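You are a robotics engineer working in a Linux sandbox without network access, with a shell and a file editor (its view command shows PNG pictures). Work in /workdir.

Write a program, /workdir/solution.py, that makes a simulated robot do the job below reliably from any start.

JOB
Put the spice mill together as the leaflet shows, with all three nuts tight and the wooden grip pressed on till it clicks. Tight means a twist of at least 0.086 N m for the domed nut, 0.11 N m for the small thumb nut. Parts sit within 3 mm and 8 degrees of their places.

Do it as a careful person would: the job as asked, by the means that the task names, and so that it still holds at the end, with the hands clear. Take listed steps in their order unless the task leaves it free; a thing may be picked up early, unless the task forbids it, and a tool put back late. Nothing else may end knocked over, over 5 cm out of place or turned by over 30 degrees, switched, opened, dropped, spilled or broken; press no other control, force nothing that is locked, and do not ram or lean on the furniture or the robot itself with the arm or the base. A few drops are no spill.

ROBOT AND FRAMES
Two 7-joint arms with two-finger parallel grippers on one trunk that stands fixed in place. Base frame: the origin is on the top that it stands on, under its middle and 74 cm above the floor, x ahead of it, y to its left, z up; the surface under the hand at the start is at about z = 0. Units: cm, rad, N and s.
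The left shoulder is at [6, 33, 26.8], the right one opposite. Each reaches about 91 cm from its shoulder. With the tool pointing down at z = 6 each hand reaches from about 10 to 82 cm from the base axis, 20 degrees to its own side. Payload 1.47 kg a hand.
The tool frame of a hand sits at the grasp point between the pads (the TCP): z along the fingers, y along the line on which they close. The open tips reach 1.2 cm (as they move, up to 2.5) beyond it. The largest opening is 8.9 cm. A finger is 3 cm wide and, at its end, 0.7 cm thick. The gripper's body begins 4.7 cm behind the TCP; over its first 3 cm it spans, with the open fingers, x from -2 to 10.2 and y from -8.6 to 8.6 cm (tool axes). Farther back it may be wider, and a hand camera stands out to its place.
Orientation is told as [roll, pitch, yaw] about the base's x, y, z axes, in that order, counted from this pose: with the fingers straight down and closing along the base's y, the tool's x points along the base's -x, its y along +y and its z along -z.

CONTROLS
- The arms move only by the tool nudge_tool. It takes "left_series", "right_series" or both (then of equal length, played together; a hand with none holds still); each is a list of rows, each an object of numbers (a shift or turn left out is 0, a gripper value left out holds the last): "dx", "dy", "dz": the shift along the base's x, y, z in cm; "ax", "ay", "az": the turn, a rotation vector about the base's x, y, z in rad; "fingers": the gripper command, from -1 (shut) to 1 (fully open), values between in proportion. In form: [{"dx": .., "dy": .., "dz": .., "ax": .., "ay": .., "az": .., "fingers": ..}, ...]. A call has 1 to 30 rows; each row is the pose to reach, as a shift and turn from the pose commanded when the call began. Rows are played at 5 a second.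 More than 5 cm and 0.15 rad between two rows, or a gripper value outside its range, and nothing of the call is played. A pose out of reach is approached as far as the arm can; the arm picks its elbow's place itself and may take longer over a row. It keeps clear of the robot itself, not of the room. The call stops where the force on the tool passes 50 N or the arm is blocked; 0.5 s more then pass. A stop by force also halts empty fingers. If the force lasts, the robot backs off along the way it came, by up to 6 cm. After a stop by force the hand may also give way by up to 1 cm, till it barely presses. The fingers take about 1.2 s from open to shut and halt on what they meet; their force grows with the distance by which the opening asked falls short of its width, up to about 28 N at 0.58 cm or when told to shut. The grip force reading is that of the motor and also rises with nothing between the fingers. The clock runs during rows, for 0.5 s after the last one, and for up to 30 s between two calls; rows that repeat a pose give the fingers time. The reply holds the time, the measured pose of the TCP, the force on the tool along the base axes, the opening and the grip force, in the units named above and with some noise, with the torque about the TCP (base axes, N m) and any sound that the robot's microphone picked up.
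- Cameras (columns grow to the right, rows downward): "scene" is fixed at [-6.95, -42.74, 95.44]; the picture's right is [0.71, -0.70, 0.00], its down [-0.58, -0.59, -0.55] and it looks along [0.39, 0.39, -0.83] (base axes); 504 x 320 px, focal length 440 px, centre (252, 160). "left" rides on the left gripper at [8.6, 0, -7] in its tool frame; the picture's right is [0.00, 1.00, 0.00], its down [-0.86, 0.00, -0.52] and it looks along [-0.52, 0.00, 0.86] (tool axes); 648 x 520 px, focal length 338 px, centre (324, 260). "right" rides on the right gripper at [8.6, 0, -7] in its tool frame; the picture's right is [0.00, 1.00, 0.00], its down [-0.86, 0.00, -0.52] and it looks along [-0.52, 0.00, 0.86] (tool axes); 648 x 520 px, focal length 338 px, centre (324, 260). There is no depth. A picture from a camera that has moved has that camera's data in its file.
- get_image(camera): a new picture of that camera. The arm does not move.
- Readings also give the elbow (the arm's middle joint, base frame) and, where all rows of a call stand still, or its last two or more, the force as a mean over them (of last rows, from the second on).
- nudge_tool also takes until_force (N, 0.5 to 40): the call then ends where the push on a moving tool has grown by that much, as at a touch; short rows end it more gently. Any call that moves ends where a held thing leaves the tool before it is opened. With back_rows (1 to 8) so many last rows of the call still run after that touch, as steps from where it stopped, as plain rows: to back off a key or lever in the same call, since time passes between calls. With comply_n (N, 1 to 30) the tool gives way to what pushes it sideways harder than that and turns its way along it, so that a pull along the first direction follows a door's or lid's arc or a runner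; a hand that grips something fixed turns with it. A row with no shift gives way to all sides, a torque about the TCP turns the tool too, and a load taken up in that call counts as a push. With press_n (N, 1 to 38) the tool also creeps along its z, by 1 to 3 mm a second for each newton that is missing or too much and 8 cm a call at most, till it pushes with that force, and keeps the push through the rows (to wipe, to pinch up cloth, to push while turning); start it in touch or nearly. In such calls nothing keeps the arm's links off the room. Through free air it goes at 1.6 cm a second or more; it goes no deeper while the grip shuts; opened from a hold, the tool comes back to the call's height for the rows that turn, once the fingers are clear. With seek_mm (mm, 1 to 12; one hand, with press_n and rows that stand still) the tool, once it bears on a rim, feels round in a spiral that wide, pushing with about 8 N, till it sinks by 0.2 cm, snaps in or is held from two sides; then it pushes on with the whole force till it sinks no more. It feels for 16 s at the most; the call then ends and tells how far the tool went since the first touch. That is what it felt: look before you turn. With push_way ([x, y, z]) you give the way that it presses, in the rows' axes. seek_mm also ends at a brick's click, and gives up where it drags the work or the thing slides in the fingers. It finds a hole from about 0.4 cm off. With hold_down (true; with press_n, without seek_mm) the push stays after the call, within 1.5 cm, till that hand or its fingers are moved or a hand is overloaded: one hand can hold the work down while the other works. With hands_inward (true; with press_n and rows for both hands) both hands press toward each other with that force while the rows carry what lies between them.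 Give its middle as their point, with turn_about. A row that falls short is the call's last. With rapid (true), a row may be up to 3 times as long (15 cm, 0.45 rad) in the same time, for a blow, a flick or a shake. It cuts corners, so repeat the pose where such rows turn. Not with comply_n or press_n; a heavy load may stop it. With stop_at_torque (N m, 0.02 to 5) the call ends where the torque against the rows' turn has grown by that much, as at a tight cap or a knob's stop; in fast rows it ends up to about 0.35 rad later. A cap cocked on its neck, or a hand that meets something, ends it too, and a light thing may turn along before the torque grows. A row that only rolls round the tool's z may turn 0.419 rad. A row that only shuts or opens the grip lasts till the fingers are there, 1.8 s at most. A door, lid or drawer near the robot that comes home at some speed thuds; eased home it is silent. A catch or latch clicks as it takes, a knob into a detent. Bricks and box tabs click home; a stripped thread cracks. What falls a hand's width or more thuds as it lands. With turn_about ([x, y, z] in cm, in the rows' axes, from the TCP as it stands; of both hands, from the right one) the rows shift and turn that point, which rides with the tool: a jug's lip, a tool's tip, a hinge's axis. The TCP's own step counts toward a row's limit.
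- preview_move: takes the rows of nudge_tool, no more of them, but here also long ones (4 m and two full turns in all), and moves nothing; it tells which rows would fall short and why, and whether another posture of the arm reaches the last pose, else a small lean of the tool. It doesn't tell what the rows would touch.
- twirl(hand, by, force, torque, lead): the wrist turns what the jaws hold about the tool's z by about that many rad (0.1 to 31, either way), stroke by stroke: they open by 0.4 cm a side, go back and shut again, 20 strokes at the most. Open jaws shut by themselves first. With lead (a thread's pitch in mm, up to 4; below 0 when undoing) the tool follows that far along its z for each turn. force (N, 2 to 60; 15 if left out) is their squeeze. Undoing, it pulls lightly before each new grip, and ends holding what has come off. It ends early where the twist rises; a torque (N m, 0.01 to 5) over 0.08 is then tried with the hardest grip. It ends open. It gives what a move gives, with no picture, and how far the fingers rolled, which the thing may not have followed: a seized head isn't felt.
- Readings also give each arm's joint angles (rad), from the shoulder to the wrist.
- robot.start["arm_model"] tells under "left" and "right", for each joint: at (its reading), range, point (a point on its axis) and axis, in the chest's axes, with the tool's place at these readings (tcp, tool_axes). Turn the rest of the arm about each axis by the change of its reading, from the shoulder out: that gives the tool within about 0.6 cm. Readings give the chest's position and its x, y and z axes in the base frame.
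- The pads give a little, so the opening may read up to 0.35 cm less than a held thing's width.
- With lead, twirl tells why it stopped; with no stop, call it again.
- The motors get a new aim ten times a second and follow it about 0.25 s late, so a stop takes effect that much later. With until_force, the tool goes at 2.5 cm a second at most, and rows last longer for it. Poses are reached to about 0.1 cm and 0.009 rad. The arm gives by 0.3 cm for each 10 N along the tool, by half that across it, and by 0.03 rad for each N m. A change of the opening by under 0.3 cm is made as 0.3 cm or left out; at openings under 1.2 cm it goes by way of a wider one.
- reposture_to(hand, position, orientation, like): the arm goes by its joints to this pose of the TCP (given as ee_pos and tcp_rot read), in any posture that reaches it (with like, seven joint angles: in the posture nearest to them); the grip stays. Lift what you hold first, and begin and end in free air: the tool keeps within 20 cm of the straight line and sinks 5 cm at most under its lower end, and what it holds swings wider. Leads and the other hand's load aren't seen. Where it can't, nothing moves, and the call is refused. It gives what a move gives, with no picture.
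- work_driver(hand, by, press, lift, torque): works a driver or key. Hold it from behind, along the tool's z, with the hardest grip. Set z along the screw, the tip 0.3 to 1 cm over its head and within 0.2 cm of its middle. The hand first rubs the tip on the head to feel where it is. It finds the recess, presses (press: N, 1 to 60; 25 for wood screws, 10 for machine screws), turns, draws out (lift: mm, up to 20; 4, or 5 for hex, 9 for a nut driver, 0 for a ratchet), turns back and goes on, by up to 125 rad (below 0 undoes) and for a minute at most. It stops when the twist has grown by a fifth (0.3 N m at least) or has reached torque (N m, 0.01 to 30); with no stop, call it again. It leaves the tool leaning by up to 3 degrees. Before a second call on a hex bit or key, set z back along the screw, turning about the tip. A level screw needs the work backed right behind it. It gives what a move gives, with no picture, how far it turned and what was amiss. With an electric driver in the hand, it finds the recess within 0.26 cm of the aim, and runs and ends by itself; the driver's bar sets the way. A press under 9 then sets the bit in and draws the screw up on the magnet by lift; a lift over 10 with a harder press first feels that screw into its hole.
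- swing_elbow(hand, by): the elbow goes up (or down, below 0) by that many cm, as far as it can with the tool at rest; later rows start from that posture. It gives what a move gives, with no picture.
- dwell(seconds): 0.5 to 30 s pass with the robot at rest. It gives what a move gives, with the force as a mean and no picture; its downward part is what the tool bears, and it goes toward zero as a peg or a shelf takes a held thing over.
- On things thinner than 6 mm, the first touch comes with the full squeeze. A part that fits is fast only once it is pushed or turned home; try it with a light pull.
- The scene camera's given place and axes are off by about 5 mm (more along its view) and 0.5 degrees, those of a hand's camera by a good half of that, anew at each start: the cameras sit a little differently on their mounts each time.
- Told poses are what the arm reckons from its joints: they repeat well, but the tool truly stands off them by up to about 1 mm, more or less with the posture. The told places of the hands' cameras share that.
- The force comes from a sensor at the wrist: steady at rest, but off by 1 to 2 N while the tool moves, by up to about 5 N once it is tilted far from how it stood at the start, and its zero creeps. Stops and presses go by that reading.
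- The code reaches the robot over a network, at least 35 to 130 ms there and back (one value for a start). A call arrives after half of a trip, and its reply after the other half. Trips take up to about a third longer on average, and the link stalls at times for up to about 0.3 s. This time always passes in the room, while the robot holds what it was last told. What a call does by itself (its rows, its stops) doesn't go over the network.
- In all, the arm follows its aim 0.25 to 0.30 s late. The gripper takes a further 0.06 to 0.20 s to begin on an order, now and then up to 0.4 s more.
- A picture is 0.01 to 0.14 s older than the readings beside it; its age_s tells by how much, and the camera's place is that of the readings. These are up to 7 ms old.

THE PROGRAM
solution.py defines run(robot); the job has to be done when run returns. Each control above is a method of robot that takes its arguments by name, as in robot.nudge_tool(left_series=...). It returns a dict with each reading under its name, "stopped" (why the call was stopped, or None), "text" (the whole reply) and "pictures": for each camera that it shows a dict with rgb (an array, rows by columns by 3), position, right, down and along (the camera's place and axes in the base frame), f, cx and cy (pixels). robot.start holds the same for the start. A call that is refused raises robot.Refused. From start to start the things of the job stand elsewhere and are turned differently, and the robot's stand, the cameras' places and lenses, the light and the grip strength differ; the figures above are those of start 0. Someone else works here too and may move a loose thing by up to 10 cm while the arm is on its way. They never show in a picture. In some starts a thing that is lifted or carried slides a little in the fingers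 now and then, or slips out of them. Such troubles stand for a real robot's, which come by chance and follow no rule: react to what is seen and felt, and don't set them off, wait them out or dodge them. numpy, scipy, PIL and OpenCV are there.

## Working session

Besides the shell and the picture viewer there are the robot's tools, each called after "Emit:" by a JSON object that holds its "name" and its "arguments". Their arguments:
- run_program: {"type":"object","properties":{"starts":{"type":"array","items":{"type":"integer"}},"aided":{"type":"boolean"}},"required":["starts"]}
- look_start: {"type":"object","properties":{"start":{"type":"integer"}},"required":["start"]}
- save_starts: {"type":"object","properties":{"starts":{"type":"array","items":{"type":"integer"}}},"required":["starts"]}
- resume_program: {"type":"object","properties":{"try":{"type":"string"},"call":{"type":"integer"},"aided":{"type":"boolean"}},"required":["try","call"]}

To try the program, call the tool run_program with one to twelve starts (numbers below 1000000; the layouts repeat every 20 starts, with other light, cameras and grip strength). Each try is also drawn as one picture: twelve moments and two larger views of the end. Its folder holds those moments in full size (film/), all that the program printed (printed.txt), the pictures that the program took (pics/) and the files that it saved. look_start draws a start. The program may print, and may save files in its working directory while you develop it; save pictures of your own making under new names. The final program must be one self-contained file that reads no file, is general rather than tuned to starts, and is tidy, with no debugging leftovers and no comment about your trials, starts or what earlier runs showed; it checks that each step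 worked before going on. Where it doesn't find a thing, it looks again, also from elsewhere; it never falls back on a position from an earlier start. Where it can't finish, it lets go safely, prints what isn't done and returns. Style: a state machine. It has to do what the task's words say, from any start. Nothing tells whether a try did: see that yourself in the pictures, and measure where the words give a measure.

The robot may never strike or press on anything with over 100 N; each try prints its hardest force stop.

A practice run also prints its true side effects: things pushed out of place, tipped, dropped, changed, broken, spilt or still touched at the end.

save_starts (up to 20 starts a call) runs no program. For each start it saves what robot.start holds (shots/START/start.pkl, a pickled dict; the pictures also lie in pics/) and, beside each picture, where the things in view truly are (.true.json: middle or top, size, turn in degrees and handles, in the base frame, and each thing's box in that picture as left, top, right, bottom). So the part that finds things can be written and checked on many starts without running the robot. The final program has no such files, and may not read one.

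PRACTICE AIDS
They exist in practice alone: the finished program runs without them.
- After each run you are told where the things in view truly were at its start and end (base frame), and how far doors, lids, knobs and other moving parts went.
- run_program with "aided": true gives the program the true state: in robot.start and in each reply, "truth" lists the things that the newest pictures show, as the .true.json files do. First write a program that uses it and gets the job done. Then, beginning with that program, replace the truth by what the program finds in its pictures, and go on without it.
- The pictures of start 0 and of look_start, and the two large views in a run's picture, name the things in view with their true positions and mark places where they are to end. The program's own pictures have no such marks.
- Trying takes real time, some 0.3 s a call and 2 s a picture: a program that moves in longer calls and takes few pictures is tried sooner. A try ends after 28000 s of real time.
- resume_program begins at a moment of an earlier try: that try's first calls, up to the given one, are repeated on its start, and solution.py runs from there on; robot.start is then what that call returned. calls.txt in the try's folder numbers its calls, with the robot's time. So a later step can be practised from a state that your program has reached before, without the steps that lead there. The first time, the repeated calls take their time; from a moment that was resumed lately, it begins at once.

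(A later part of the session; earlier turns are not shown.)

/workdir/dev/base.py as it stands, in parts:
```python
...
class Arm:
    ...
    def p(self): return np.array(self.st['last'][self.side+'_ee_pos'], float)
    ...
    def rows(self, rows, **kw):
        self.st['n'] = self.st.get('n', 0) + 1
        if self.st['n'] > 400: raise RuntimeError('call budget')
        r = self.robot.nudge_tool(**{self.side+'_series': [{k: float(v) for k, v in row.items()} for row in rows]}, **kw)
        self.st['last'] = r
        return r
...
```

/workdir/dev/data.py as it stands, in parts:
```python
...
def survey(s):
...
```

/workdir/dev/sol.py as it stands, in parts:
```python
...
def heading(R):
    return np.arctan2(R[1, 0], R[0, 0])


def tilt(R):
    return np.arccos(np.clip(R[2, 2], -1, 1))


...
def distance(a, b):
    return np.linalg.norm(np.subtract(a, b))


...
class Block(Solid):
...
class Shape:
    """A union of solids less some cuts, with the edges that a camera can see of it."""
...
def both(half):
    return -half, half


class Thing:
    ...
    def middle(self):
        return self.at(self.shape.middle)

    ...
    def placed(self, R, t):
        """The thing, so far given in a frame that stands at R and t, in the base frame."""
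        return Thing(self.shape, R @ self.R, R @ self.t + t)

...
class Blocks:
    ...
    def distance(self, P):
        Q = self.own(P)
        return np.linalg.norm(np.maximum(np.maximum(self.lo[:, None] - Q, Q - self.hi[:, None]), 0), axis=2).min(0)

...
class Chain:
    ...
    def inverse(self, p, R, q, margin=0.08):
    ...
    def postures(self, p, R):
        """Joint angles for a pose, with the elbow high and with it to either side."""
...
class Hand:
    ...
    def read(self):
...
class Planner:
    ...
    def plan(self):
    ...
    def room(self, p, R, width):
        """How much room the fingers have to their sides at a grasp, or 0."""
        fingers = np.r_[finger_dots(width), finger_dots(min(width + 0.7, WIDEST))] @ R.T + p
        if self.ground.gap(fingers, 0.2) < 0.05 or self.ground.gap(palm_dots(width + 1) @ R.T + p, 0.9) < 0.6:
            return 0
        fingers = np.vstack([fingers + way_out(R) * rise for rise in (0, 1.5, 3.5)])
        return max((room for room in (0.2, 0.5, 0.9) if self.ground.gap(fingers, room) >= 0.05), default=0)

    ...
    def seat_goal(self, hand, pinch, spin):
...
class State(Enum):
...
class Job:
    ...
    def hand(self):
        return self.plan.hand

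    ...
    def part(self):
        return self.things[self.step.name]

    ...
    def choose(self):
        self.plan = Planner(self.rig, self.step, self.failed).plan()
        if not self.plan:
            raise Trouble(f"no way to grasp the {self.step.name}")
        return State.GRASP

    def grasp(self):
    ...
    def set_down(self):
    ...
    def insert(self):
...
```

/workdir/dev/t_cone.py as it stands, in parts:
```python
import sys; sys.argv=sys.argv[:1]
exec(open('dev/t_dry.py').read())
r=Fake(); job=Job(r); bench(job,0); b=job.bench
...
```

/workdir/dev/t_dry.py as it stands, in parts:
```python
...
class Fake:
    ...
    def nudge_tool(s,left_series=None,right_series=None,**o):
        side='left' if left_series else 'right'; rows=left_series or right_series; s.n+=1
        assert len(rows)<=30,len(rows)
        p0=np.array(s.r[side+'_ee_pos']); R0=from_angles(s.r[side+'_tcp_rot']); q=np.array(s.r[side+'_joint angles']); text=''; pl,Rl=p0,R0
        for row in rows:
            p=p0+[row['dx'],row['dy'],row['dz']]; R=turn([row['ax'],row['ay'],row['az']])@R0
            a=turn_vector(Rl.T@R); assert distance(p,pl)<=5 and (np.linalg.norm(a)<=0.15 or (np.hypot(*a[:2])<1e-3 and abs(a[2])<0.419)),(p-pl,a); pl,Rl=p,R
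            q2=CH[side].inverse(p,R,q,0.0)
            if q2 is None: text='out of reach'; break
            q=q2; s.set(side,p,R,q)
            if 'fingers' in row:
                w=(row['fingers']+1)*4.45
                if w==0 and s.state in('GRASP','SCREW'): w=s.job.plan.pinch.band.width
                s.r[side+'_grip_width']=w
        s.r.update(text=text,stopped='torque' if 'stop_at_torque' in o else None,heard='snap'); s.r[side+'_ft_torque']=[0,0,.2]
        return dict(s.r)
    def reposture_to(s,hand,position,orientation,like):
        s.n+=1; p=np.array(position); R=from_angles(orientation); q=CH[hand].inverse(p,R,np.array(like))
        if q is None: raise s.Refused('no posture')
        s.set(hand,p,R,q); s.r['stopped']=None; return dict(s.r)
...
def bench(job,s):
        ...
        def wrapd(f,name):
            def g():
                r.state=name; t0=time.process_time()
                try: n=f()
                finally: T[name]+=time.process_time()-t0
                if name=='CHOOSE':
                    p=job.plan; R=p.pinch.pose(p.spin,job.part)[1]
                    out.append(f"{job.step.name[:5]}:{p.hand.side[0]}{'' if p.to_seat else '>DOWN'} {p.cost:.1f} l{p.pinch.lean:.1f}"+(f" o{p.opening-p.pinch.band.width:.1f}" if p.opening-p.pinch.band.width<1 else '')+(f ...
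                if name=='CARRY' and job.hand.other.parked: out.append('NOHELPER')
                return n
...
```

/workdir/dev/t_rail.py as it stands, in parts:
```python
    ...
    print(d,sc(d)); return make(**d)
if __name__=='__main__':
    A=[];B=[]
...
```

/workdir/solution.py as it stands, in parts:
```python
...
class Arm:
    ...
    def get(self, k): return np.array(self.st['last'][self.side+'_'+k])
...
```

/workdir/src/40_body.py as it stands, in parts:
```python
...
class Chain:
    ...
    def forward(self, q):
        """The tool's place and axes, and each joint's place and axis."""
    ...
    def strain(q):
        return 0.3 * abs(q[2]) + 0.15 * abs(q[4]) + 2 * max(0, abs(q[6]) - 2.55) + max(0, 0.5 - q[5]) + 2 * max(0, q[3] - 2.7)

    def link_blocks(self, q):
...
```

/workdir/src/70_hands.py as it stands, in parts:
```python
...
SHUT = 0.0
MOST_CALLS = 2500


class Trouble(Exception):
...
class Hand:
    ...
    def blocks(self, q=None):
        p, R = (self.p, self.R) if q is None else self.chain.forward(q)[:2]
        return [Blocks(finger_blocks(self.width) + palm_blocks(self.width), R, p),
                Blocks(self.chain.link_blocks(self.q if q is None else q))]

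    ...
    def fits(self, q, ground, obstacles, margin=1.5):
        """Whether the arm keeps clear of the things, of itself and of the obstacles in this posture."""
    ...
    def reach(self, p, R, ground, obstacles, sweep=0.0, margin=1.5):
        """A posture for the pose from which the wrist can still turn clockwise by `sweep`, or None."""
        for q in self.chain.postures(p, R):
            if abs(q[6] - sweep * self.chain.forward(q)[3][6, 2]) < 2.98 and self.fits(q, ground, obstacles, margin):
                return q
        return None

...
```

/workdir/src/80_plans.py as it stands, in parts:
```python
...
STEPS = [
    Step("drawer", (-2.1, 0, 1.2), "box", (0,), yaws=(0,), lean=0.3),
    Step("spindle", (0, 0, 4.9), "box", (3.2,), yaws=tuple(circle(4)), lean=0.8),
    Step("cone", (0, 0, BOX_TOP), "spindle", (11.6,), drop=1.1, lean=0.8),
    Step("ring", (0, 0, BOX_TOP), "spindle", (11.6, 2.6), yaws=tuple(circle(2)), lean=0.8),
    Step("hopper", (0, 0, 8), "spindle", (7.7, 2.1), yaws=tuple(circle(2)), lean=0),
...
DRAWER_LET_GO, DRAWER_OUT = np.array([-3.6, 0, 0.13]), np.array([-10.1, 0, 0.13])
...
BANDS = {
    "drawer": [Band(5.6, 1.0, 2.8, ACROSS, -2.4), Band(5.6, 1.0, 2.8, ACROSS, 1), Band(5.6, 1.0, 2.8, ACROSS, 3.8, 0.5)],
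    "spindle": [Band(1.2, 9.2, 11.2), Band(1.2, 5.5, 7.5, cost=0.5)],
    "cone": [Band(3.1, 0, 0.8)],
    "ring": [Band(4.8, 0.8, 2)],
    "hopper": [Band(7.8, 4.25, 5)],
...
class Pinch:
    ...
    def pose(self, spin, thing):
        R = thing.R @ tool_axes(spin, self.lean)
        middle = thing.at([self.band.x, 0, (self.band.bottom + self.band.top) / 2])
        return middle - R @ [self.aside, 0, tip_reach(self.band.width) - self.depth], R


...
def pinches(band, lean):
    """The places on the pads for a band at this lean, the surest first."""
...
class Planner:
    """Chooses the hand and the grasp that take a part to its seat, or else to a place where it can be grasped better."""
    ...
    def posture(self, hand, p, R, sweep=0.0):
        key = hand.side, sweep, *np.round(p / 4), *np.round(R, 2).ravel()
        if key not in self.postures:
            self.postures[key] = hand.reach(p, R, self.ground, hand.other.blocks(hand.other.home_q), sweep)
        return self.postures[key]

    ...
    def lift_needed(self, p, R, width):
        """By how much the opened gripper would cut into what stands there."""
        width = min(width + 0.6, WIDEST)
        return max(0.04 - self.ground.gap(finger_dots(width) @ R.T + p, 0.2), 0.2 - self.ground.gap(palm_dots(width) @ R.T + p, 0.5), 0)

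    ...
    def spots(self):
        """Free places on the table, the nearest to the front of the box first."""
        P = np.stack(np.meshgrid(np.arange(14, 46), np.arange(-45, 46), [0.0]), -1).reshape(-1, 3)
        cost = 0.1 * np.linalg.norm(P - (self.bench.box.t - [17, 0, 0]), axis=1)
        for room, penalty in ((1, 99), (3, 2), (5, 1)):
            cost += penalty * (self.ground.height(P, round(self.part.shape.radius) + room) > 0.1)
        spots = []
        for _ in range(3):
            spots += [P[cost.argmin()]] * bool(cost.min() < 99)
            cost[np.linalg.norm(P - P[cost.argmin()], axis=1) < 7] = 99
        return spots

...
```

```bash
cd /workdir && export OMP_NUM_THREADS=1 OPENBLAS_NUM_THREADS=1 && python - <<'E'
s=open('dev/t_dry.py').read()
s=s.replace("""                try: n=f()
""","""                try: n=f()
                except Trouble as e:
                    import traceback; print(name,e,[f'{x.name}:{x.lineno}' for x in traceback.extract_tb(e.__traceback__)[1:]],[(h.p.round(1),h.q.round(2)) for h in job.rig.hands],r.last); raise SystemExit
""")
s=s.replace("s.n+=1; p=np.array(position);","s.last=(hand,np.round(position,1),np.round(orientation,2),np.round(like,2)); s.n+=1; p=np.array(position);")
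s=s.replace("assert len(rows)<=30,len(rows)","assert len(rows)<=30,len(rows); s.last=(side,{k:round(v,2) for k,v in rows[-1].items()})")
open('dev/t_dry.py','w').write(s)
E
python dev/t_dry.py 0 2>&1 | tail; python dev/t_dry.py 1 2>&1 | tail; python - <<'E'
import pickle,numpy as np
S=pickle.load(open('/workdir/shots/0/start.pkl','rb'))
print(np.array(S['arm_model']['right']['range']))
E
```

```text
--- 0
CARRY the right arm fell short ['carry:1742', 'travel:1130', 'move:1185', 'play:1165'] [(array([20., 55., 32.]), array([-1.  , -0.76,  0.  ,  2.41,  0.  ,  1.49, -0.01])), (array([28. , 31.9, 22.3]), array([ 1.02,  0.98,  0.63,  0.67, -0.51,  1.59,  2.45]))] ('right', {'dx': 0.0, 'dy': 0.0, 'dz': 21.86, 'ax': 0.0, 'ay': 0.0, 'az': 0.0})
--- 1
GRASP refused: no posture ['grasp:1680', 'travel:1131', 'repose:1136', 'call:1053'] [(array([20., 55., 32.]), array([-1.  , -0.76,  0.  ,  2.41,  0.  ,  1.49, -0.01])), (array([ 20., -55.,  32.]), array([-1.  , -0.76,  0.  ,  2.41,  0.  ,  1.49, -0.01]))] ('right', array([41.4, 29.2, 32. ]), array([ 0., -0.,  0.]), array([ 1.05,  1.19, -0.  ,  0.47,  0.  ,  1.48, -2.09]))
[[-3.05433  3.05433]
 [-2.02458  2.05949]
 [-3.05433  3.05433]
 [-0.05236  3.15905]
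 [-3.05433  3.05433]
 [-1.65806  3.10669]
 [-3.05433  3.05433]]
```

```bash
cd /workdir && export OMP_NUM_THREADS=1 OPENBLAS_NUM_THREADS=1 && python - <<'E'
s=open('src/40_body.py').read()
s=s.replace("""        return 0.3 * abs(q[2]) + 0.15 * abs(q[4]) + 2 * max(0, abs(q[6]) - 2.55) + max(0, 0.5 - q[5]) + 2 * max(0, q[3] - 2.7)
""","""        limits = 2 * max(0, abs(q[6]) - 2.55) + max(0, 0.5 - q[5]) + 2 * max(0, q[3] - 2.7) + max(0, 1.6 - q[3])
        return 0.3 * abs(q[2]) + 0.15 * abs(q[4]) + limits
""")
open('src/40_body.py','w').write(s)
s=open('src/70_hands.py').read()
s=s.replace("""            if abs(q[6] - sweep * self.chain.forward(q)[3][6, 2]) < 2.98 and self.fits(q, ground, obstacles, margin):
""","""            wrist = q[6] - sweep * self.chain.forward(q)[3][6, 2]
            if q[3] > LEAST_BEND and abs(wrist) < 2.98 and self.fits(q, ground, obstacles, margin):
""")
s=s.replace("MOST_CALLS = 2500\n","MOST_CALLS = 2500\nLEAST_BEND = 1.0  # an elbow that is bent so much leaves reach for lifting\n")
open('src/70_hands.py','w').write(s)
E
(for s in 0 1 2 3 4 5 6 7 8 9; do python dev/t_dry.py $s 2>&1 | tail -4; done > /tmp/d1.txt &) ; for s in 10 11 12 13 14 15 16 17 18 19; do timeout 100 python dev/t_dry.py $s 2>&1 | tail -4; done > /tmp/d2.txt; sleep 20; cat /tmp/d1.txt /tmp/d2.txt
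```

```text
Still running in the background as job /tmp/bash_jobs.1000/b0a3c41b8c88 (pid 4158).
```

```bash
cat /tmp/d1.txt /tmp/d2.txt; ps aux | grep t_dry | head
```

```text
--- 0
CARRY the right arm fell short ['carry:1745', 'travel:1133', 'move:1188', 'play:1168'] [(array([20., 55., 32.]), array([-1.  , -0.76,  0.  ,  2.41,  0.  ,  1.49, -0.01])), (array([28. , 31.9, 22.3]), array([ 1.02,  0.98,  0.63,  0.67, -0.51,  1.59, -1.21]))] ('right', {'dx': 0.0, 'dy': 0.0, 'dz': 21.86, 'ax': 0.0, 'ay': 0.0, 'az': 0.0})
--- 1
The spice mill is put together.
drawe:r 0.6 l0.0; spind:l 0.0 l0.0; cone:l 2.2 l-0.6 d0.6; ring:l 1.0 l-0.6; hoppe:l 0.7 l0.0; left :l 0.6 l0.0; right:l>DOWN 0.9 l-0.6; right:l 0.6 l0.0; cover:l 0.0 l0.0; colla:l 0.1 l0.0; crank:l 0.4 l0.0; washe:l 1.0 l0.0 o0.7; domed:r>DOWN 0.8 l-0.2; domed:l 1.1 l0.0; grip:l 0.9 l-1.0
412 130 {'FIND': 6, 'CHOOSE': 47, 'CARRY': 6, 'CHECK': 1}
--- 2
CARRY the right arm fell short ['carry:1745', 'travel:1133', 'move:1188', 'play:1168'] [(array([20., 55., 32.]), array([-1.  , -0.76,  0.  ,  2.41,  0.  ,  1.49, -0.01])), (array([23.1, 30.5, 29.6]), array([ 1.08,  0.87,  0.65,  0.65, -0.49,  1.72,  1.46]))] ('right', {'dx': 0.0, 'dy': 0.0, 'dz': 24.23, 'ax': 0.0, 'ay': 0.0, 'az': 0.0})
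--- 3
CARRY the right arm fell short ['carry:1745', 'travel:1133', 'move:1188', 'play:1168'] [(array([20., 55., 32.]), array([-1.  , -0.76,  0.  ,  2.41,  0.  ,  1.49, -0.01])), (array([23.3, 30.5, 29.6]), array([ 1.08,  0.88,  0.65,  0.64, -0.49,  1.72,  1.45]))] ('right', {'dx': 0.0, 'dy': 0.0, 'dz': 24.23, 'ax': 0.0, 'ay': 0.0, 'az': 0.0})
--- 4
The spice mill is put together.
drawe:r 0.3 l0.0; spind:l 0.0 l0.0; cone:l 1.8 l-0.6 d0.6; ring:l 0.8 l-0.6; hoppe:l 1.0 l0.0; left :l 1.3 l0.0; right:r 2.9 l0.0; cover:l 0.0 l0.0; colla:l 0.1 l0.0; crank:r 1.2 l0.0 o0.7; washe:l 1.0 l0.0 o0.7; domed:r>DOWN 0.6 l0.0; domed:l 0.9 l0.0; grip:r 0.3 l-1.0
387 126 {'FIND': 4, 'CHOOSE': 36, 'CARRY': 6, 'CHECK': 2}
--- 5
CARRY the right arm fell short ['carry:1745', 'travel:1133', 'move:1188', 'play:1168'] [(array([20., 55., 32.]), array([-1.  , -0.76,  0.  ,  2.41,  0.  ,  1.49, -0.01])), (array([27.9, 31.9, 24.7]), array([ 1.18,  1.08,  0.36,  0.35, -0.32,  1.74, -1.32]))] ('right', {'dx': 0.0, 'dy': 0.0, 'dz': 21.86, 'ax': 0.0, 'ay': 0.0, 'az': 0.0})
--- 6
The spice mill is put together.
drawe:r 0.6 l0.0; spind:l 0.0 l0.0; cone:l 1.9 l-0.6 d0.6; ring:l 1.0 l-0.6; hoppe:l 0.7 l0.0; left :l 1.1 l0.0; right:l 0.5 l0.0; cover:l 0.0 l0.0; colla:r 0.5 l0.0; crank:r 0.1 l0.0; washe:l 1.0 l0.0 o0.7; domed:l 0.0 l0.0; grip:r 0.8 l1.0
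371 122 {'FIND': 3, 'CHOOSE': 29, 'CARRY': 5, 'CHECK': 3}
--- 7
Not done: drawer, spindle, cone, ring, hopper, left thumb nut, right thumb nut, cover, collar, crank, washer, domed nut, grip.
drawe:r>DOWN 0.4 l0.0; drawe:l>DOWN 0.3 l-0.2; drawe:l>DOWN 0.6 l-0.6; drawe:r>DOWN 0.8 l0.4; drawe:l>DOWN 0.5 l-0.4; drawe:l>DOWN 1.3 l-0.2; drawe:l>DOWN 1.6 l-0.6; drawe:r>DOWN 1.8 l0.4; drawe:r>DOWN 0.6 l0.0; drawe:r>DOWN 0.7 l0.4; drawe:l>DOWN 1.5 l-0.4; drawe:r>DOWN 2.0 l0.8; drawe:r>DOWN 1.7 l0.4; drawe:r>DOWN 1.6 l0.0
230 42 {'FIND': 3, 'CHOOSE': 28}
--- 8
CARRY the right arm fell short ['carry:1745', 'travel:1133', 'move:1188', 'play:1168'] [(array([20., 55., 32.]), array([-1.  , -0.76,  0.  ,  2.41,  0.  ,  1.49, -0.01])), (array([23.1, 32.1, 27.1]), array([ 1.14,  0.97,  0.63,  0.53, -0.51,  1.72, -0.91]))] ('right', {'dx': 0.0, 'dy': 0.0, 'dz': 21.86, 'ax': 0.0, 'ay': 0.0, 'az': 0.0})
--- 9
The spice mill is put together.
drawe:r 0.0 l0.0; spind:r 0.0 l0.0; cone:r 2.4 l-0.6 d0.6; ring:l 0.8 l0.6; hoppe:l 0.3 l0.0; left :r 1.4 l0.0; right:l>DOWN 0.5 l-0.2; right:l 0.0 l0.0; cover:l 0.1 l0.2; colla:l 0.1 l0.0; crank:r 0.2 l0.0; washe:l 1.1 l-0.2 o0.7; domed:r>DOWN 0.8 l0.0; domed:l 0.4 l0.0; grip:r 1.0 l-1.0
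395 130 {'FIND': 4, 'CHOOSE': 21, 'CARRY': 7}
--- 10
CARRY the right arm fell short ['carry:1745', 'travel:1133', 'move:1188', 'play:1168'] [(array([20., 55., 32.]), array([-1.  , -0.76,  0.  ,  2.41,  0.  ,  1.49, -0.01])), (array([22.9, 32.1, 27.1]), array([ 1.14,  0.96,  0.63,  0.54, -0.51,  1.72, -0.9 ]))] ('right', {'dx': 0.0, 'dy': 0.0, 'dz': 21.86, 'ax': 0.0, 'ay': 0.0, 'az': 0.0})
--- 13
CARRY the right arm fell short ['carry:1745', 'travel:1133', 'move:1188', 'play:1168'] [(array([20., 55., 32.]), array([-1.  , -0.76,  0.  ,  2.41,  0.  ,  1.49, -0.01])), (array([28.1, 32. , 22.3]), array([ 1.03,  0.99,  0.63,  0.66, -0.52,  1.6 , -1.22]))] ('right', {'dx': 0.0, 'dy': 0.0, 'dz': 21.86, 'ax': 0.0, 'ay': 0.0, 'az': 0.0})
--- 14
CARRY the right arm fell short ['carry:1745', 'travel:1133', 'move:1188', 'play:1168'] [(array([20., 55., 32.]), array([-1.  , -0.76,  0.  ,  2.41,  0.  ,  1.49, -0.01])), (array([28.1, 32. , 22.3]), array([ 1.03,  0.99,  0.63,  0.65, -0.52,  1.6 , -1.22]))] ('right', {'dx': 0.0, 'dy': 0.0, 'dz': 21.86, 'ax': 0.0, 'ay': 0.0, 'az': 0.0})
--- 15
The spice mill is put together.
drawe:r 0.6 l0.0; spind:l 0.0 l0.0; cone:l 1.7 l-0.6 d0.6; ring:l 0.9 l-0.6; hoppe:l 0.7 l0.0; left :r 0.6 l0.0; right:l>DOWN 0.5 l-0.4; right:l 0.7 l0.0; cover:r 0.2 l0.2; colla:l 0.1 l0.0; crank:l 1.7 l0.0; washe:l 1.0 l0.0 o0.7; domed:l>DOWN 0.8 l-0.2; domed:l 1.1 l0.0; grip:l 0.7 l1.0
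399 131 {'FIND': 4, 'CHOOSE': 40, 'CARRY': 6, 'CHECK': 1}
--- 17
The spice mill is put together.
drawe:r 0.2 l-0.2; spind:l 0.0 l0.0; cone:l 2.1 l0.6 d0.6; ring:r 0.9 l-0.6; hoppe:l 0.1 l0.0; left :r 0.7 l0.0; right:l>DOWN 0.9 l-0.6; right:l 0.1 l0.0; cover:l 0.1 l0.0; colla:r 0.5 l-0.4; crank:l 1.1 l0.0; washe:l 1.0 l0.0 o0.7; domed:l 0.3 l0.0; grip:l 1.1 l-1.0
380 126 {'FIND': 5, 'CHOOSE': 28, 'CARRY': 3}
--- 18
The spice mill is put together.
drawe:l 0.0 l0.0; spind:r 0.0 l0.0; cone:r 1.3 l-0.6 d0.7; ring:r 0.8 l-0.6; hoppe:r 0.0 l0.0; left :r>DOWN 1.0 l-0.6; left :r 1.3 l0.0; right:r 1.3 l0.0; cover:r 0.4 l-0.2; colla:r 0.6 l-0.4; crank:r 1.3 l0.0; washe:l 1.5 l0.4 o0.7; domed:r>DOWN 1.1 l-0.2; domed:l 0.8 l0.0; grip:r 0.7 l-1.0
397 130 {'FIND': 5, 'CHOOSE': 43, 'CARRY': 6, 'CHECK': 3}
agent     4335  0.0  0.0   4320  2684 ?        S    12:21   0:00 grep t_dry
```

```bash
cd /workdir && export OMP_NUM_THREADS=1 OPENBLAS_NUM_THREADS=1 && python - <<'E'
s=open('src/70_hands.py').read()
s=s.replace("if q[3] > LEAST_BEND and abs(wrist)","if abs(wrist)")
s=s.replace("LEAST_BEND = 1.0  # an elbow that is bent so much leaves reach for lifting\n","")
open('src/70_hands.py','w').write(s)
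s=open('src/80_plans.py').read()
s=s.replace("""            self.postures[key] = hand.reach(p, R, self.ground, hand.other.blocks(hand.other.home_q), sweep)
""","""            q = hand.reach(p, R, self.ground, hand.other.blocks(hand.other.home_q), sweep)
            can_lift = q is not None and hand.chain.inverse(np.array([*p[:2], max(p[2], 35)]), R, q) is not None
            self.postures[key] = q if can_lift else None
""")
open('src/80_plans.py','w').write(s)
E
cat > dev/t_d7.py <<'E'
import sys; S=int(sys.argv[1]); sys.argv=sys.argv[:1]
exec(open('dev/t_dry.py').read())
r=Fake(); job=Job(r); bench(job,S); b=job.bench; step=STEPS[0]
print(b.box.t,heading(b.box.R),{n:t.middle.round(0).tolist() for n,t in b.things.items()})
pl=Planner(job.rig,step,[])
for band in BANDS['drawer']:
  for spin in band.sides:
    pi=pinches(band,0.)[0]
    th=Thing(SHAPES['drawer'],np.eye(3),step.seat+DRAWER_LET_GO).placed(b.box.R,b.box.t)
    p,R=pi.pose(spin,th); print(band.x,spin,pl.lift_needed(p,R,5.6),[pl.posture(h,p,R) is not None for h in job.rig.hands])
E
python dev/t_d7.py 7
```

```text
[35.37  2.85  0.  ] -0.003120450215559967 {'box': [35.0, 3.0, 5.0], 'leaflet': [58.0, 11.0, 13.0], 'holder': [41.0, 19.0, 2.0], 'rails': [43.0, -20.0, 1.0], 'peg': [23.0, -15.0, 2.0], 'napkin 10': [60.0, 46.0, 4.0], 'hopper': [28.0, 32.0, 3.0], 'drawer': [33.0, 19.0, 2.0], 'cover': [33.0, -28.0, 2.0], 'crank': [44.0, -16.0, 2.0], 'spindle': [41.0, 19.0, 7.0], 'washer': [23.0, -15.0, 2.0], 'ring': [41.0, 33.0, 2.0], 'cone': [42.0, 27.0, 2.0], 'collar': [47.0, -32.0, 1.0], 'domed nut': [25.0, -21.0, 2.0], 'left thumb nut': [27.0, -39.0, 1.0], 'right thumb nut': [12.0, -23.0, 1.0], 'grip': [43.0, -27.0, 2.0]}
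-2.4 0 0 [True, True]
-2.4 3.141592653589793 0 [True, True]
1 0 4.489488328688972 [True, True]
1 3.141592653589793 4.489488328688972 [True, True]
3.8 0 5.189477358452531 [True, True]
3.8 3.141592653589793 5.189477358452531 [True, True]
```

```bash
cd /workdir && export OMP_NUM_THREADS=1 OPENBLAS_NUM_THREADS=1 && cat >> dev/t_d7.py <<'E'
job.step=step; r.job=job; r.state='GRASP'
job.choose(); print(job.plan.pinch,job.plan.to_seat,job.plan.goal.thing.t,job.plan.goal.thing.R); job.grasp(); r.state='x'; job.set_down(); print(job.part.t,job.part.R)
pl=Planner(job.rig,step,[]); band=BANDS['drawer'][0]
for spin in band.sides:
    pi=pinches(band,0.)[0]; p,R=pi.pose(spin,pl.part); print(p,pl.room(p,R,5.6),[pl.posture(h,p,R) is not None for h in job.rig.hands],[pl.seat_goal(h,pi,spin) is not None for h in job.rig.hands])
E
python dev/t_d7.py 7 | tail -9
```

```text
3.8 3.141592653589793 5.189477358452531 [True, True]
Pinch(band=Band(width=5.6, bottom=1.0, top=2.8, sides=(0, 3.141592653589793), x=1, cost=0.0), lean=0.0, aside=-0.7, depth=0.6, cost=0.175) False [16.  3.  0.] [[ 0.71  0.71  0.  ]
 [-0.71  0.71  0.  ]
 [ 0.    0.    1.  ]]
[16.   3.  -0.3] [[ 0.71  0.71  0.  ]
 [-0.71  0.71  0.  ]
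 [ 0.    0.    1.  ]]
[14.3   4.7   3.17] 0.9 [False, False] [True, True]
[14.3   4.7   3.17] 0.9 [False, False] [True, True]
```

```bash
cd /workdir && export OMP_NUM_THREADS=1 OPENBLAS_NUM_THREADS=1 && python - <<'E'
s=open('src/80_plans.py').read()
s=s.replace("np.arange(14, 46), np.arange(-45, 46)","np.arange(18, 50), np.arange(-50, 51)")
s=s.replace("""        cost = 0.1 * np.linalg.norm(P - (self.bench.box.t - [17, 0, 0]), axis=1)
""","""        cost = 0.1 * np.linalg.norm(P - (self.bench.box.t - [15, 0, 0]), axis=1)
        for place, _ in self.failed:
            cost += 2 * (np.linalg.norm(P - place, axis=1) < 6)
""")
open('src/80_plans.py','w').write(s)
E
cat > dev/dry_all.sh <<'E'
export OMP_NUM_THREADS=1 OPENBLAS_NUM_THREADS=1
cd /workdir
echo "$@" | tr ' ' '\n' | xargs -P2 -I{} sh -c 'timeout 200 python dev/t_dry.py {} > /tmp/dry{}.txt 2>&1'
for s in "$@"; do tail -4 /tmp/dry$s.txt; done
E
bash dev/dry_all.sh 0 2 3 5 7 8 11 12 16 19
```

```text
--- 0
The spice mill is put together.
drawe:r 0.3 l0.2; spind:l 0.0 l0.0; cone:l 1.9 l-0.6 d0.6; ring:l 0.8 l-0.6; hoppe:l 1.0 l0.0; left :l 1.5 l0.0; right:r 2.8 l0.0; cover:r 0.4 l-0.2; colla:l 0.1 l0.0; crank:r 0.1 l0.0; washe:l 1.0 l0.0 o0.7; domed:l>DOWN 0.7 l-0.2; domed:l 0.6 l0.0; grip:l 1.6 l-0.8
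386 128 {'FIND': 3, 'CHOOSE': 22, 'CARRY': 5, 'CHECK': 2}
--- 2
The spice mill is put together.
drawe:l 1.2 l-0.2; spind:l 0.0 l0.0; cone:l 1.7 l-0.6 d0.6; ring:l 0.9 l-0.6; hoppe:l 0.7 l0.0; left :l 1.3 l0.0; right:l 0.2 l0.0; cover:l 0.0 l0.0; colla:r 0.4 l0.4; crank:l 1.4 l0.0; washe:l 1.0 l0.0 o0.7; domed:l 0.1 l0.0; grip:r 0.8 l1.0
364 124 {'FIND': 3, 'CHOOSE': 31, 'CARRY': 6, 'CHECK': 2}
--- 3
Not done: domed nut, grip.
drawe:l 1.2 l-0.2; spind:l 0.0 l0.0; cone:l 1.9 l-0.6 d0.6; ring:l 0.8 l-0.6; hoppe:l 0.7 l0.0; left :r 0.9 l0.0; right:l>DOWN 0.4 l-0.4; right:l 0.7 l0.0; cover:l 0.0 l0.0; colla:r 0.4 l0.4; crank:r 0.3 l0.0; washe:l 1.0 l0.0 o0.7; domed:r>DOWN 1.6 l1.4; domed:r>DOWN 0.6 l-1.4; domed:r>DOWN 0.4 l-1.4; domed:r>DOWN 0.3 l1.6; domed:r>DOWN 0.5 l-1.4; domed:r>DOWN 0.4 l-1.4; domed:r>DOWN 0.7 l1.8; domed:r>DOWN 0.8 l1.4; domed:r>DOWN 0.7 l1.6; domed:r>DOWN 0.6 l-1.4; domed:r>DOWN 0.2 l-1.6; domed:r>DOWN 1.6 l-1.6; domed:r>DOWN 1.2 l-2.2; domed:r>DOWN 1.4 l-2.2
629 163 {'FIND': 9, 'CHOOSE': 60, 'GRASP': 2, 'CARRY': 5}
--- 5
The spice mill is put together.
drawe:r 0.3 l0.2; spind:l 0.0 l0.0; cone:r 1.6 l-0.6 d0.9; ring:l 1.0 l-0.6; hoppe:l 1.1 l0.0; left :l>DOWN 0.9 l-0.6; left :r 0.0 l0.0; right:l>DOWN 1.1 l-1.6; right:r>DOWN 0.3 l-1.6; right:l>DOWN 4.9 l-0.6; right:l 0.2 l0.0; cover:r 0.2 l-0.2; colla:l 0.1 l0.0; crank:r 1.5 l0.0; washe:l 1.0 l0.0 o0.7; domed:l 0.0 l0.0; grip:l 1.3 l-1.0
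454 139 {'FIND': 7, 'CHOOSE': 40, 'CARRY': 4}
--- 7
The spice mill is put together.
drawe:r>DOWN 0.0 l0.0; drawe:l 0.2 l-0.2; spind:l 0.0 l0.0; cone:l 1.9 l-0.6 d0.6; ring:l 0.9 l-0.6; hoppe:l 1.1 l0.0; left :r 1.2 l0.0; right:l>DOWN 0.5 l-0.4; right:l 0.2 l0.0; cover:l 0.2 l0.2; colla:r 0.7 l0.2; crank:l 0.7 l0.0; washe:l 1.0 l0.0 o0.7; domed:l 0.0 l0.0; grip:r 0.7 l1.0
405 129 {'FIND': 4, 'CHOOSE': 37, 'CARRY': 6}
--- 8
The spice mill is put together.
drawe:r 0.3 l0.0; spind:r 0.0 l0.0; cone:l 1.9 l-0.6 d0.6; ring:l 0.9 l-0.6; hoppe:r>DOWN 0.7 l-0.6; hoppe:r 1.4 l0.0; left :l>DOWN 0.4 l-0.2; left :r 0.2 l0.0; right:l>DOWN 0.7 l-0.4; right:l 0.2 l0.0; cover:l 0.2 l0.2; colla:l 0.1 l0.0; crank:r 0.4 l0.0; washe:l 1.2 l0.0 o0.7; domed:l 0.3 l0.0; grip:l 1.0 l-1.0
437 131 {'FIND': 6, 'CHOOSE': 78, 'GRASP': 1, 'CARRY': 5}
--- 11
The spice mill is put together.
drawe:r 0.4 l-0.2; spind:l 0.0 l0.0; cone:l 2.2 l-0.6 d0.6; ring:l 1.0 l-0.6; hoppe:l>DOWN 0.6 l-0.6; hoppe:r 0.2 l0.0; left :r>DOWN 1.3 l-0.6; left :r 0.2 l0.0; right:l 0.3 l0.0; cover:l 0.0 l0.0; colla:l 0.4 l-0.4; crank:l 0.2 l0.0 d0.1; washe:l 1.2 l0.0 o0.7; domed:l 0.0 l0.0; grip:l 0.9 l1.0
416 130 {'FIND': 7, 'CHOOSE': 62, 'GRASP': 1, 'CARRY': 5}
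--- 12
The spice mill is put together.
drawe:r 0.5 l-0.2; spind:l 0.0 l0.0; cone:l 2.4 l0.6 d0.6; ring:l 0.9 l-0.6; hoppe:r>DOWN 0.9 l-0.6; hoppe:r>DOWN 0.8 l-0.6; hoppe:r>DOWN 0.8 l-0.6; hoppe:r 1.1 l0.0; left :l>DOWN 0.9 l-0.4; left :r 0.2 l0.0; right:r>DOWN 1.9 l0.4; right:l 0.1 l0.0; cover:l 0.2 l0.2; colla:l 0.1 l0.0; crank:r 0.3 l0.0 d0.1; washe:l 1.2 l0.0 o0.7; domed:l 0.0 l0.0; grip:r>DOWN 1.5 l1.8; grip:l 3.9 l1.0
505 148 {'FIND': 8, 'CHOOSE': 145, 'GRASP': 1, 'CARRY': 6, 'CHECK': 1}
--- 16
CHOOSE no way to grasp the crank ['choose:1677'] [(array([20., 55., 32.]), array([-1.  , -0.76,  0.  ,  2.41,  0.  ,  1.49, -0.01])), (array([38.7, -5.8, 15.5]), array([ 0.67,  0.11, -0.05,  2.1 ,  0.18,  1.17,  0.52]))] ('right', array([38.7, -5.8, 15.5]), array([ 0.  , -0.28,  3.14]), array([ 0.67,  0.11, -0.05,  2.1 ,  0.18,  1.17,  0.52]))
--- 19
The spice mill is put together.
drawe:r 0.4 l-0.2; spind:l 0.0 l0.0; cone:l 1.8 l-0.6 d0.6; ring:l 0.8 l-0.6; hoppe:r>DOWN 1.0 l-0.6; hoppe:r>DOWN 0.8 l-0.8; hoppe:r>DOWN 0.8 l-0.6; hoppe:r 1.2 l0.0; left :l>DOWN 0.5 l-0.2; left :r 0.0 l0.0; right:l>DOWN 0.6 l-0.4; right:l 0.4 l0.0; cover:l 0.0 l0.0; colla:l 0.6 l0.2; crank:r 0.5 l-0.2; washe:l 1.2 l0.0 o0.7; domed:l 0.3 l0.0; grip:r 0.7 l1.0
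457 138 {'FIND': 6, 'CHOOSE': 117, 'GRASP': 1, 'CARRY': 4, 'CHECK': 1}
```

```bash
cd /workdir && cat dev/data.py; ls runs | tail -8; ls runs/020_start19 runs/020_start19/pics | head -30; head -5 runs/020_start19/calls.txt; python - <<'E'
import sys; sys.path.insert(0,'dev')
from data import survey
log,tr=survey(3)
for t in tr: print(t)
print(log[0]['last'].keys())
E
```

```text
import pickle,glob,numpy as np
def survey(s):
    f=[f for r in ('018','019','020') for f in glob.glob(f'/workdir/runs/{r}_start{s}/log.pkl')][0]
    log=[e for e in pickle.load(open(f,'rb')) if e['tag']=='survey']
    truth=[]
    for e in log:
        for t in e['truth']:
            if not any(o['name']==t['name'] and np.allclose(o['centre'],t['centre'],atol=0.3) for o in truth): truth.append(t)
    return log,truth
019_start7
019_start8
019_start9
020_start15
020_start16
020_start17
020_start18
020_start19
runs/020_start19:
calls.txt
film
film.png
log.pkl
pics
printed.txt
solution.py

runs/020_start19/pics:
000_left.json
000_left.png
000_right.json
000_right.png
000_scene.json
000_scene.png
005_left.json
005_left.png
007_left.json
007_left.png
010_left.json
010_left.png
012_left.json
012_left.png
015_left.json
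015_left.png
017_left.json
017_left.png
021_right.json
021_right.png
1 1.9 s nudge_tool
2 5.1 s reposture_to
3 6.4 s reposture_to
4 6.6 s get_image
5 8.8 s reposture_to
{'name': 'spice mill box', 'centre': [35.5, 11.9, 4.8], 'size': [17.6, 13.0, 9.5], 'yaw': -96.0, 'tilt': 0, 'foot_top_z': [0.0, 9.5]}
{'name': 'spice drawer', 'centre': [25.6, 30.5, 2.4], 'size': [5.6, 11.0, 3.2], 'yaw': -90.0, 'tilt': 0, 'foot_top_z': [0.8, 4.0]}
{'name': 'mill spindle', 'centre': [41.5, 29.3, 7.4], 'size': [1.2, 1.2, 13.3], 'yaw': -90.0, 'tilt': 0, 'foot_top_z': [0.8, 14.1]}
{'name': 'cone burr', 'centre': [43.1, 33.6, 1.8], 'size': [3.1, 3.1, 2.0], 'yaw': -166.0, 'tilt': 0, 'foot_top_z': [0.8, 2.8]}
{'name': 'ring burr', 'centre': [41.5, 43.5, 1.8], 'size': [4.8, 6.2, 2.0], 'yaw': -90.0, 'tilt': 0, 'foot_top_z': [0.8, 2.8]}
{'name': 'red hopper', 'centre': [28.0, 42.0, 3.3], 'size': [15.8, 7.8, 5.0], 'yaw': 0.0, 'tilt': 0, 'foot_top_z': [0.8, 5.8]}
{'name': 'hopper cover', 'centre': [30.4, -15.2, 2.1], 'size': [7.8, 7.8, 2.6], 'yaw': -16.0, 'tilt': 0, 'foot_top_z': [0.8, 3.4]}
{'name': 'spacer collar', 'centre': [47.3, -16.4, 1.0], 'size': [2.6, 2.6, 1.0], 'yaw': -121.0, 'tilt': 26, 'foot_top_z': [-0.2, 2.2]}
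{'name': 'iron crank', 'centre': [42.6, -8.5, 2.0], 'size': [10.6, 2.2, 2.4], 'yaw': -18.0, 'tilt': 0, 'foot_top_z': [0.8, 3.2]}
{'name': 'crank washer', 'centre': [22.5, -5.0, 2.0], 'size': [2.3, 2.3, 0.3], 'yaw': -90.0, 'tilt': 0, 'foot_top_z': [1.8, 2.1]}
{'name': 'small thumb nut', 'centre': [20.9, -15.8, 1.8], 'size': [2.2, 2.2, 2.0], 'yaw': 130.0, 'tilt': 0, 'foot_top_z': [0.8, 2.8]}
{'name': 'small thumb nut', 'centre': [21.2, -29.8, 1.0], 'size': [2.2, 2.2, 2.0], 'yaw': -121.0, 'tilt': 0, 'foot_top_z': [0.0, 2.0]}
{'name': 'domed nut', 'centre': [36.4, -0.4, 1.5], 'size': [2.6, 2.6, 2.2], 'yaw': 71.0, 'tilt': 25, 'foot_top_z': [-0.2, 3.2]}
{'name': 'wooden crank grip', 'centre': [40.2, -25.4, 1.3], 'size': [2.6, 2.6, 3.5], 'yaw': -152.0, 'tilt': 88, 'foot_top_z': [-0.6, 3.2]}
{'name': 'crank board', 'centre': [32.5, -12.5, 1.3], 'size': [22.0, 28.0, 2.5], 'yaw': -90.0, 'tilt': 0, 'foot_top_z': [0.0, 2.5]}
{'name': 'spice mill leaflet', 'centre': [58.0, 21.0, 13.3], 'size': [42.0, 19.3, 26.5], 'yaw': -90.0, 'tilt': 0, 'foot_top_z': [0.0, 26.5]}
{'name': 'burr board', 'centre': [32.5, 36.5, 1.9], 'size': [22.0, 28.0, 3.8], 'yaw': -90.0, 'tilt': 0, 'foot_top_z': [0.0, 3.8]}
{'name': 'yellow napkin', 'centre': [59.1, 57.2, 2.1], 'corners': [[64.1, 67.1, 0.6], [57.9, 67.3, 0.4], [52.1, 51.0, 1.5], [58.2, 47.3, 0.1]], 'top_z': 6.8, 'own_corners': [[64.1, 67.1, 0.6], [58.9, 59.1, 0.1], [58.2, 47.3, 0.1], [59.7, 59.0, 6.4]], 'lies_open': 0.17}
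dict_keys(['stopped', 'text', 'clock', 'left_ee_pos', 'left_tcp_rot', 'left_ft_force', 'left_ft_torque', 'left_grip_width', 'left_gripper_force', 'left_joint angles', 'left_elbow', 'right_ee_pos', 'right_tcp_rot', 'right_ft_force', 'right_ft_torque', 'right_grip_width', 'right_gripper_force', 'right_joint angles', 'right_elbow', 'chest position', 'chest axes'])
```

```bash
cd /workdir && cat > src/debug.py <<'E'
# ================================================================ development harness
import os, pickle, time, traceback

cv2.setNumThreads(1)
RESUME = None
STOP_AFTER = None
TRUE = {'spice mill box': 'box', 'spice drawer': 'drawer', 'mill spindle': 'spindle', 'cone burr': 'cone', 'ring burr': 'ring',
        'red hopper': 'hopper', 'hopper cover': 'cover', 'spacer collar': 'collar', 'iron crank': 'crank', 'crank washer': 'washer',
        'small thumb nut': 'thumb nut', 'domed nut': 'domed nut', 'wooden crank grip': 'grip'}
SHAPE_NAME = {id(shape): name for name, shape in SHAPES.items()}


def pack(t):
    return SHAPE_NAME.get(id(t.shape)) or t.shape.solids[0].hi, t.R, t.t


def unpack(p):
    shape = SHAPES[p[0]] if isinstance(p[0], str) else Shape([Block(both(p[0][0]), both(p[0][1]), (0, p[0][2]))], gap=5)
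    return Thing(shape, p[1], p[2])


def snapshot(job):
    b = job.bench
    return dict(things={n: pack(t) for n, t in b.things.items()}, boards=[pack(t) for t in b.boards], fitted=list(b.fitted),
                woods=b.woods, mistaken=[pack(t) for t in b.mistaken], mounts=[h.mount for h in job.rig.hands],
                reply={k: v for k, v in job.rig.reply.items() if k != 'pictures'})


def restore(job, s):
    b = job.bench
    b.things.clear()
    b.things.update({n: unpack(p) for n, p in s['things'].items()})
    b.boards, b.fitted, b.woods, b.mistaken = [unpack(p) for p in s['boards']], list(s['fitted']), s['woods'], [unpack(p) for p in s['mistaken']]
    job.rig.reply = s['reply']
    for h, m in zip(job.rig.hands, s['mounts']):
        h.mount = m
        h.read()


class Recorder:
    def __init__(self, robot, n=0, start=None):
        self.robot, self.n, self.Refused, self.truth, self.clock = robot, n, robot.Refused, [], 0
        self.start = {**(start or {}), **robot.start}
        self.tape, self.log = open('tape.pkl', 'wb'), open('log.txt', 'w')
        self.keep('start', {}, self.start)

    def say(self, text):
        self.log.write(text + '\n')
        self.log.flush()

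    def keep(self, control, arguments, reply):
        r = {k: v for k, v in reply.items() if k != 'pictures'}
        r['pictures'] = {s: {k: v for k, v in p.items() if k != 'rgb'} for s, p in reply.get('pictures', {}).items()}
        pickle.dump((self.n, control, arguments, r), self.tape)
        self.tape.flush()
        if control == 'get_image' and reply.get('truth'):
            self.truth = reply['truth']
        self.clock = reply.get('clock', self.clock)

    def __getattr__(self, control):
        def call(**a):
            self.n += 1
            try:
                r = getattr(self.robot, control)(**a)
            except self.robot.Refused as e:
                self.keep(control, a, {'refused': str(e)})
                self.say(f'    {self.n} {control} REFUSED {e}')
                raise
            self.keep(control, a, r)
            if control == 'get_image':
                self.say(f"    {self.n} pic {a['camera']}")
            else:
                s = a.get('hand') or ('left' if 'left_series' in a else 'right')
                rows = a.get(s + '_series', [])
                o = ' '.join(f'{k}={v:.2g}' for k, v in a.items() if isinstance(v, (int, float)))
                f = lambda k, n=2: ','.join(f'{x:.{n}f}' for x in r[f'{s}_{k}'])
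                self.say(f"    {self.n} {s[0]} {len(rows) or control} {o} p {f('ee_pos')} r {f('tcp_rot')} w {r[s + '_grip_width']:.2f} F {f('ft_force', 1)} Tz {r[s + '_ft_torque'][2]:.3f}"
                         + (f" STOP {r['stopped'][:60]}" if r['stopped'] else '') + (f" HEARD {r['heard']}" if r.get('heard') else ''))
            return r
        return call


def compare(job, truth, name):
    thing = job.things.get(name)
    found = [t for t in truth if TRUE.get(t['name']) == KIND.get(name, name)]
    if thing is None:
        return f'{name}: unknown'
    text = f"{name} at {np.round(thing.middle, 2)} tilt {np.degrees(tilt(thing.R)):.0f} yaw {np.degrees(heading(thing.R)):.0f}"
    if found:
        t = min(found, key=lambda t: distance(t['centre'], thing.middle))
        text += f" | err {np.round(thing.middle - t['centre'], 2)} tilt {t['tilt']} yaw {t['yaw'] + 90:.0f}"
    return text


def instrument(job, rec):
    def wrapped(f, name):
        def g():
            if name == 'NEXT_PART':
                pickle.dump(snapshot(job), open(f'snap_{rec.n}.pkl', 'wb'))
                if STOP_AFTER in job.bench.fitted:
                    return State.FINISH
            t0, result = time.process_time(), 'TROUBLE'
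            rec.say(f"[{rec.n} {rec.clock:.0f}s] {name} {job.step.name if job.step else ''}")
            try:
                result = f()
                return result
            except Trouble as e:
                result = f'TROUBLE {e}'
                raise
            finally:
                text = f"  => {getattr(result, 'name', result)} cpu {time.process_time() - t0:.1f}"
                if name == 'CHOOSE' and job.plan:
                    p = job.plan
                    text += f" {p.hand.side} seat {p.to_seat} cost {p.cost:.1f} x {p.pinch.band.x} lean {p.pinch.lean:.2f} aside {p.pinch.aside} depth {p.pinch.depth} open {p.opening:.1f} drop {p.goal.drop:.2f}"
                elif name == 'SURVEY':
                    text += ''.join('\n     ' + compare(job, rec.truth, n) for n in ('box', *KIND))
                elif name != 'NEXT_PART':
                    text += ' ' + compare(job, rec.truth, job.step.name if job.step else 'box')
                rec.say(text)
        return g
    for state in State:
        if state is not State.FINISH:
            setattr(job, state.name.lower(), wrapped(getattr(job, state.name.lower()), state.name))


def run(robot):
    if RESUME:
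        folder, n = RESUME
        rec = Recorder(robot, n, pickle.load(open('/workdir/shots/0/start.pkl', 'rb')))
    else:
        rec = Recorder(robot)
    job = Job(rec)
    instrument(job, rec)
    try:
        if RESUME:
            restore(job, pickle.load(open(f'/workdir/runs/{folder}/snap_{n}.pkl', 'rb')))
        job.run(State.NEXT_PART if RESUME else State.SURVEY)
    except Exception:
        rec.say(traceback.format_exc())
        print(traceback.format_exc()[-600:])
E
cat > dev/build.py <<'E'
import glob,sys
def source(debug=None):
    s=''.join(open(f).read() for f in sorted(glob.glob('/workdir/src/[0-9]*.py')))
    if debug: s+='\n\n'+open(f'/workdir/src/{debug}.py').read()
    return s.rstrip('\n')+'\n'
if __name__=='__main__':
    s=source(sys.argv[1] if len(sys.argv)>1 else None)
    for a in sys.argv[2:]:
        k=a.split('=')[0]; assert f'\n{k} = None\n' in s; s=s.replace(f'\n{k} = None\n',f'\n{k} = {a.split("=",1)[1]}\n')
    compile(s,'s','exec'); open('/workdir/solution.py','w').write(s)
E
python dev/build.py debug "STOP_AFTER='hopper'"
```

```text
(no output)
```

Emit:
{"name": "run_program", "arguments": {"starts": [0,6], "aided": true}}

```text
start 0: the program ran to its end; ended at 279 s after 163 calls; force stops 0; side effects: none; picture: runs/021_start0/film.png
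truly, at the start (base frame, cm): spice mill box middle [38.5, 3.7, 4.8], turned -88.0 degrees; spice drawer middle [25.6, 20.5, 2.4], turned -90.0 degrees; mill spindle middle [41.5, 19.3, 7.4], turned -90.0 degrees; cone burr middle [43.4, 24.7, 1.8], turned 61.0 degrees; ring burr middle [43.9, 38.1, 1.6], turned 84.0 degrees; red hopper middle [28.0, 32.0, 3.3], turned 0.0 degrees; hopper cover middle [33.4, -34.5, 1.9], turned 5.0 degrees; spacer collar middle [27.6, -20.4, 1.3], turned 171.0 degrees; iron crank middle [45.0, -28.3, 2.0], turned -2.0 degrees; crank washer middle [22.5, -15.0, 2.0], turned -90.0 degrees; small thumb nut middle [22.5, -25.8, 1.8], turned -90.0 degrees; small thumb nut middle [26.2, -29.9, 1.8], turned 74.0 degrees; domed nut middle [47.4, -16.2, 1.6], turned -80.0 degrees; wooden crank grip middle [44.2, -35.5, 1.3], turned -98.0 degrees; spice mill leaflet middle [58.4, 9.3, 13.3], turned -91.0 degrees; burr board middle [32.5, 26.5, 1.9], turned -90.0 degrees
truly, at the end (base frame, cm): spice mill box middle [38.6, 3.5, 4.8], turned -86.0 degrees; spice drawer middle [19.0, 3.2, 1.6], turned 46.0 degrees; mill spindle middle [41.5, 19.3, 7.4], turned -90.0 degrees; cone burr middle [43.4, 24.7, 1.8], turned 61.0 degrees; ring burr middle [43.9, 38.1, 1.6], turned 84.0 degrees; red hopper middle [28.0, 32.0, 3.3], turned 0.0 degrees; hopper cover middle [33.4, -34.5, 1.9], turned 5.0 degrees; spacer collar middle [27.6, -20.4, 1.3], turned 171.0 degrees; iron crank middle [45.0, -28.3, 2.0], turned -2.0 degrees; small thumb nut middle [26.2, -29.9, 1.8], turned 74.0 degrees; domed nut middle [47.4, -16.2, 1.6], turned -80.0 degrees; wooden crank grip middle [44.2, -35.5, 1.3], turned -98.0 degrees; burr board middle [32.5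, 26.5, 1.9], turned -90.0 degrees
Not done: drawer, spindle, cone, ring, hopper, left thumb nut, right thumb nut, cover, collar, crank, washer, domed nut, grip.

start 6: the program ran to its end; ended at 899 s after 519 calls; force stops 0; side effects: none; picture: runs/021_start6/film.png
truly, at the start (base frame, cm): spice mill box middle [37.9, 13.8, 4.8], turned -88.0 degrees; spice drawer middle [25.6, 30.5, 2.4], turned -90.0 degrees; mill spindle middle [41.5, 29.3, 7.4], turned -90.0 degrees; cone burr middle [44.0, 35.7, 1.8], turned 35.0 degrees; ring burr middle [43.3, 43.1, 1.8], turned -90.0 degrees; red hopper middle [28.0, 42.0, 3.3], turned 0.0 degrees; hopper cover middle [31.3, -2.9, 2.1], turned -5.0 degrees; spacer collar middle [44.0, -15.3, 1.3], turned 0.0 degrees; iron crank middle [44.8, -21.6, 2.0], turned -29.0 degrees; crank washer middle [22.5, -5.0, 2.0], turned -90.0 degrees; small thumb nut middle [19.1, -14.6, 1.8], turned -88.0 degrees; small thumb nut middle [31.1, -30.5, 1.0], turned 142.0 degrees; domed nut middle [22.5, -10.5, 1.9], turned -90.0 degrees; wooden crank grip middle [41.9, -2.0, 2.1], turned 144.0 degrees; crank board middle [32.5, -12.5, 1.3], turned -90.0 degrees; burr board middle [32.5, 36.5, 1.9], turned -90.0 degrees
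truly, at the end (base frame, cm): spice mill box middle [37.7, 13.8, 4.8], turned -94.0 degrees; spice drawer middle [35.5, 13.9, 2.8], turned -94.0 degrees; mill spindle middle [39.2, 39.7, 1.4], turned 16.0 degrees; cone burr middle [37.6, 13.9, 8.2], turned -82.0 degrees; ring burr middle [37.7, 13.8, 8.2], turned 88.0 degrees; red hopper middle [28.0, 42.0, 3.3], turned 0.0 degrees; hopper cover middle [31.3, -2.9, 2.1], turned -5.0 degrees; spacer collar middle [44.0, -15.3, 1.3], turned 0.0 degrees; iron crank middle [44.8, -21.6, 2.0], turned -29.0 degrees; crank washer middle [22.5, -5.0, 2.0], turned -90.0 degrees; small thumb nut middle [19.1, -14.6, 1.8], turned -88.0 degrees; small thumb nut middle [31.1, -30.5, 1.0], turned 142.0 degrees; domed nut middle [22.5, -10.5, 1.9], turned -90.0 degrees; wooden crank grip middle [41.9, -2.0, 2.1], turned 144.0 degrees; burr board middle [32.5, 36.5, 1.9], turned -90.0 degrees
CARRY: the drawer slipped out
SEARCH: the left arm did not get there: stopped (left hand): the held thing left the tool; the commanded pose is now the measured one
Not done: hopper, left thumb nut, right thumb nut, cover, collar, crank, washer, domed nut, grip.
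```

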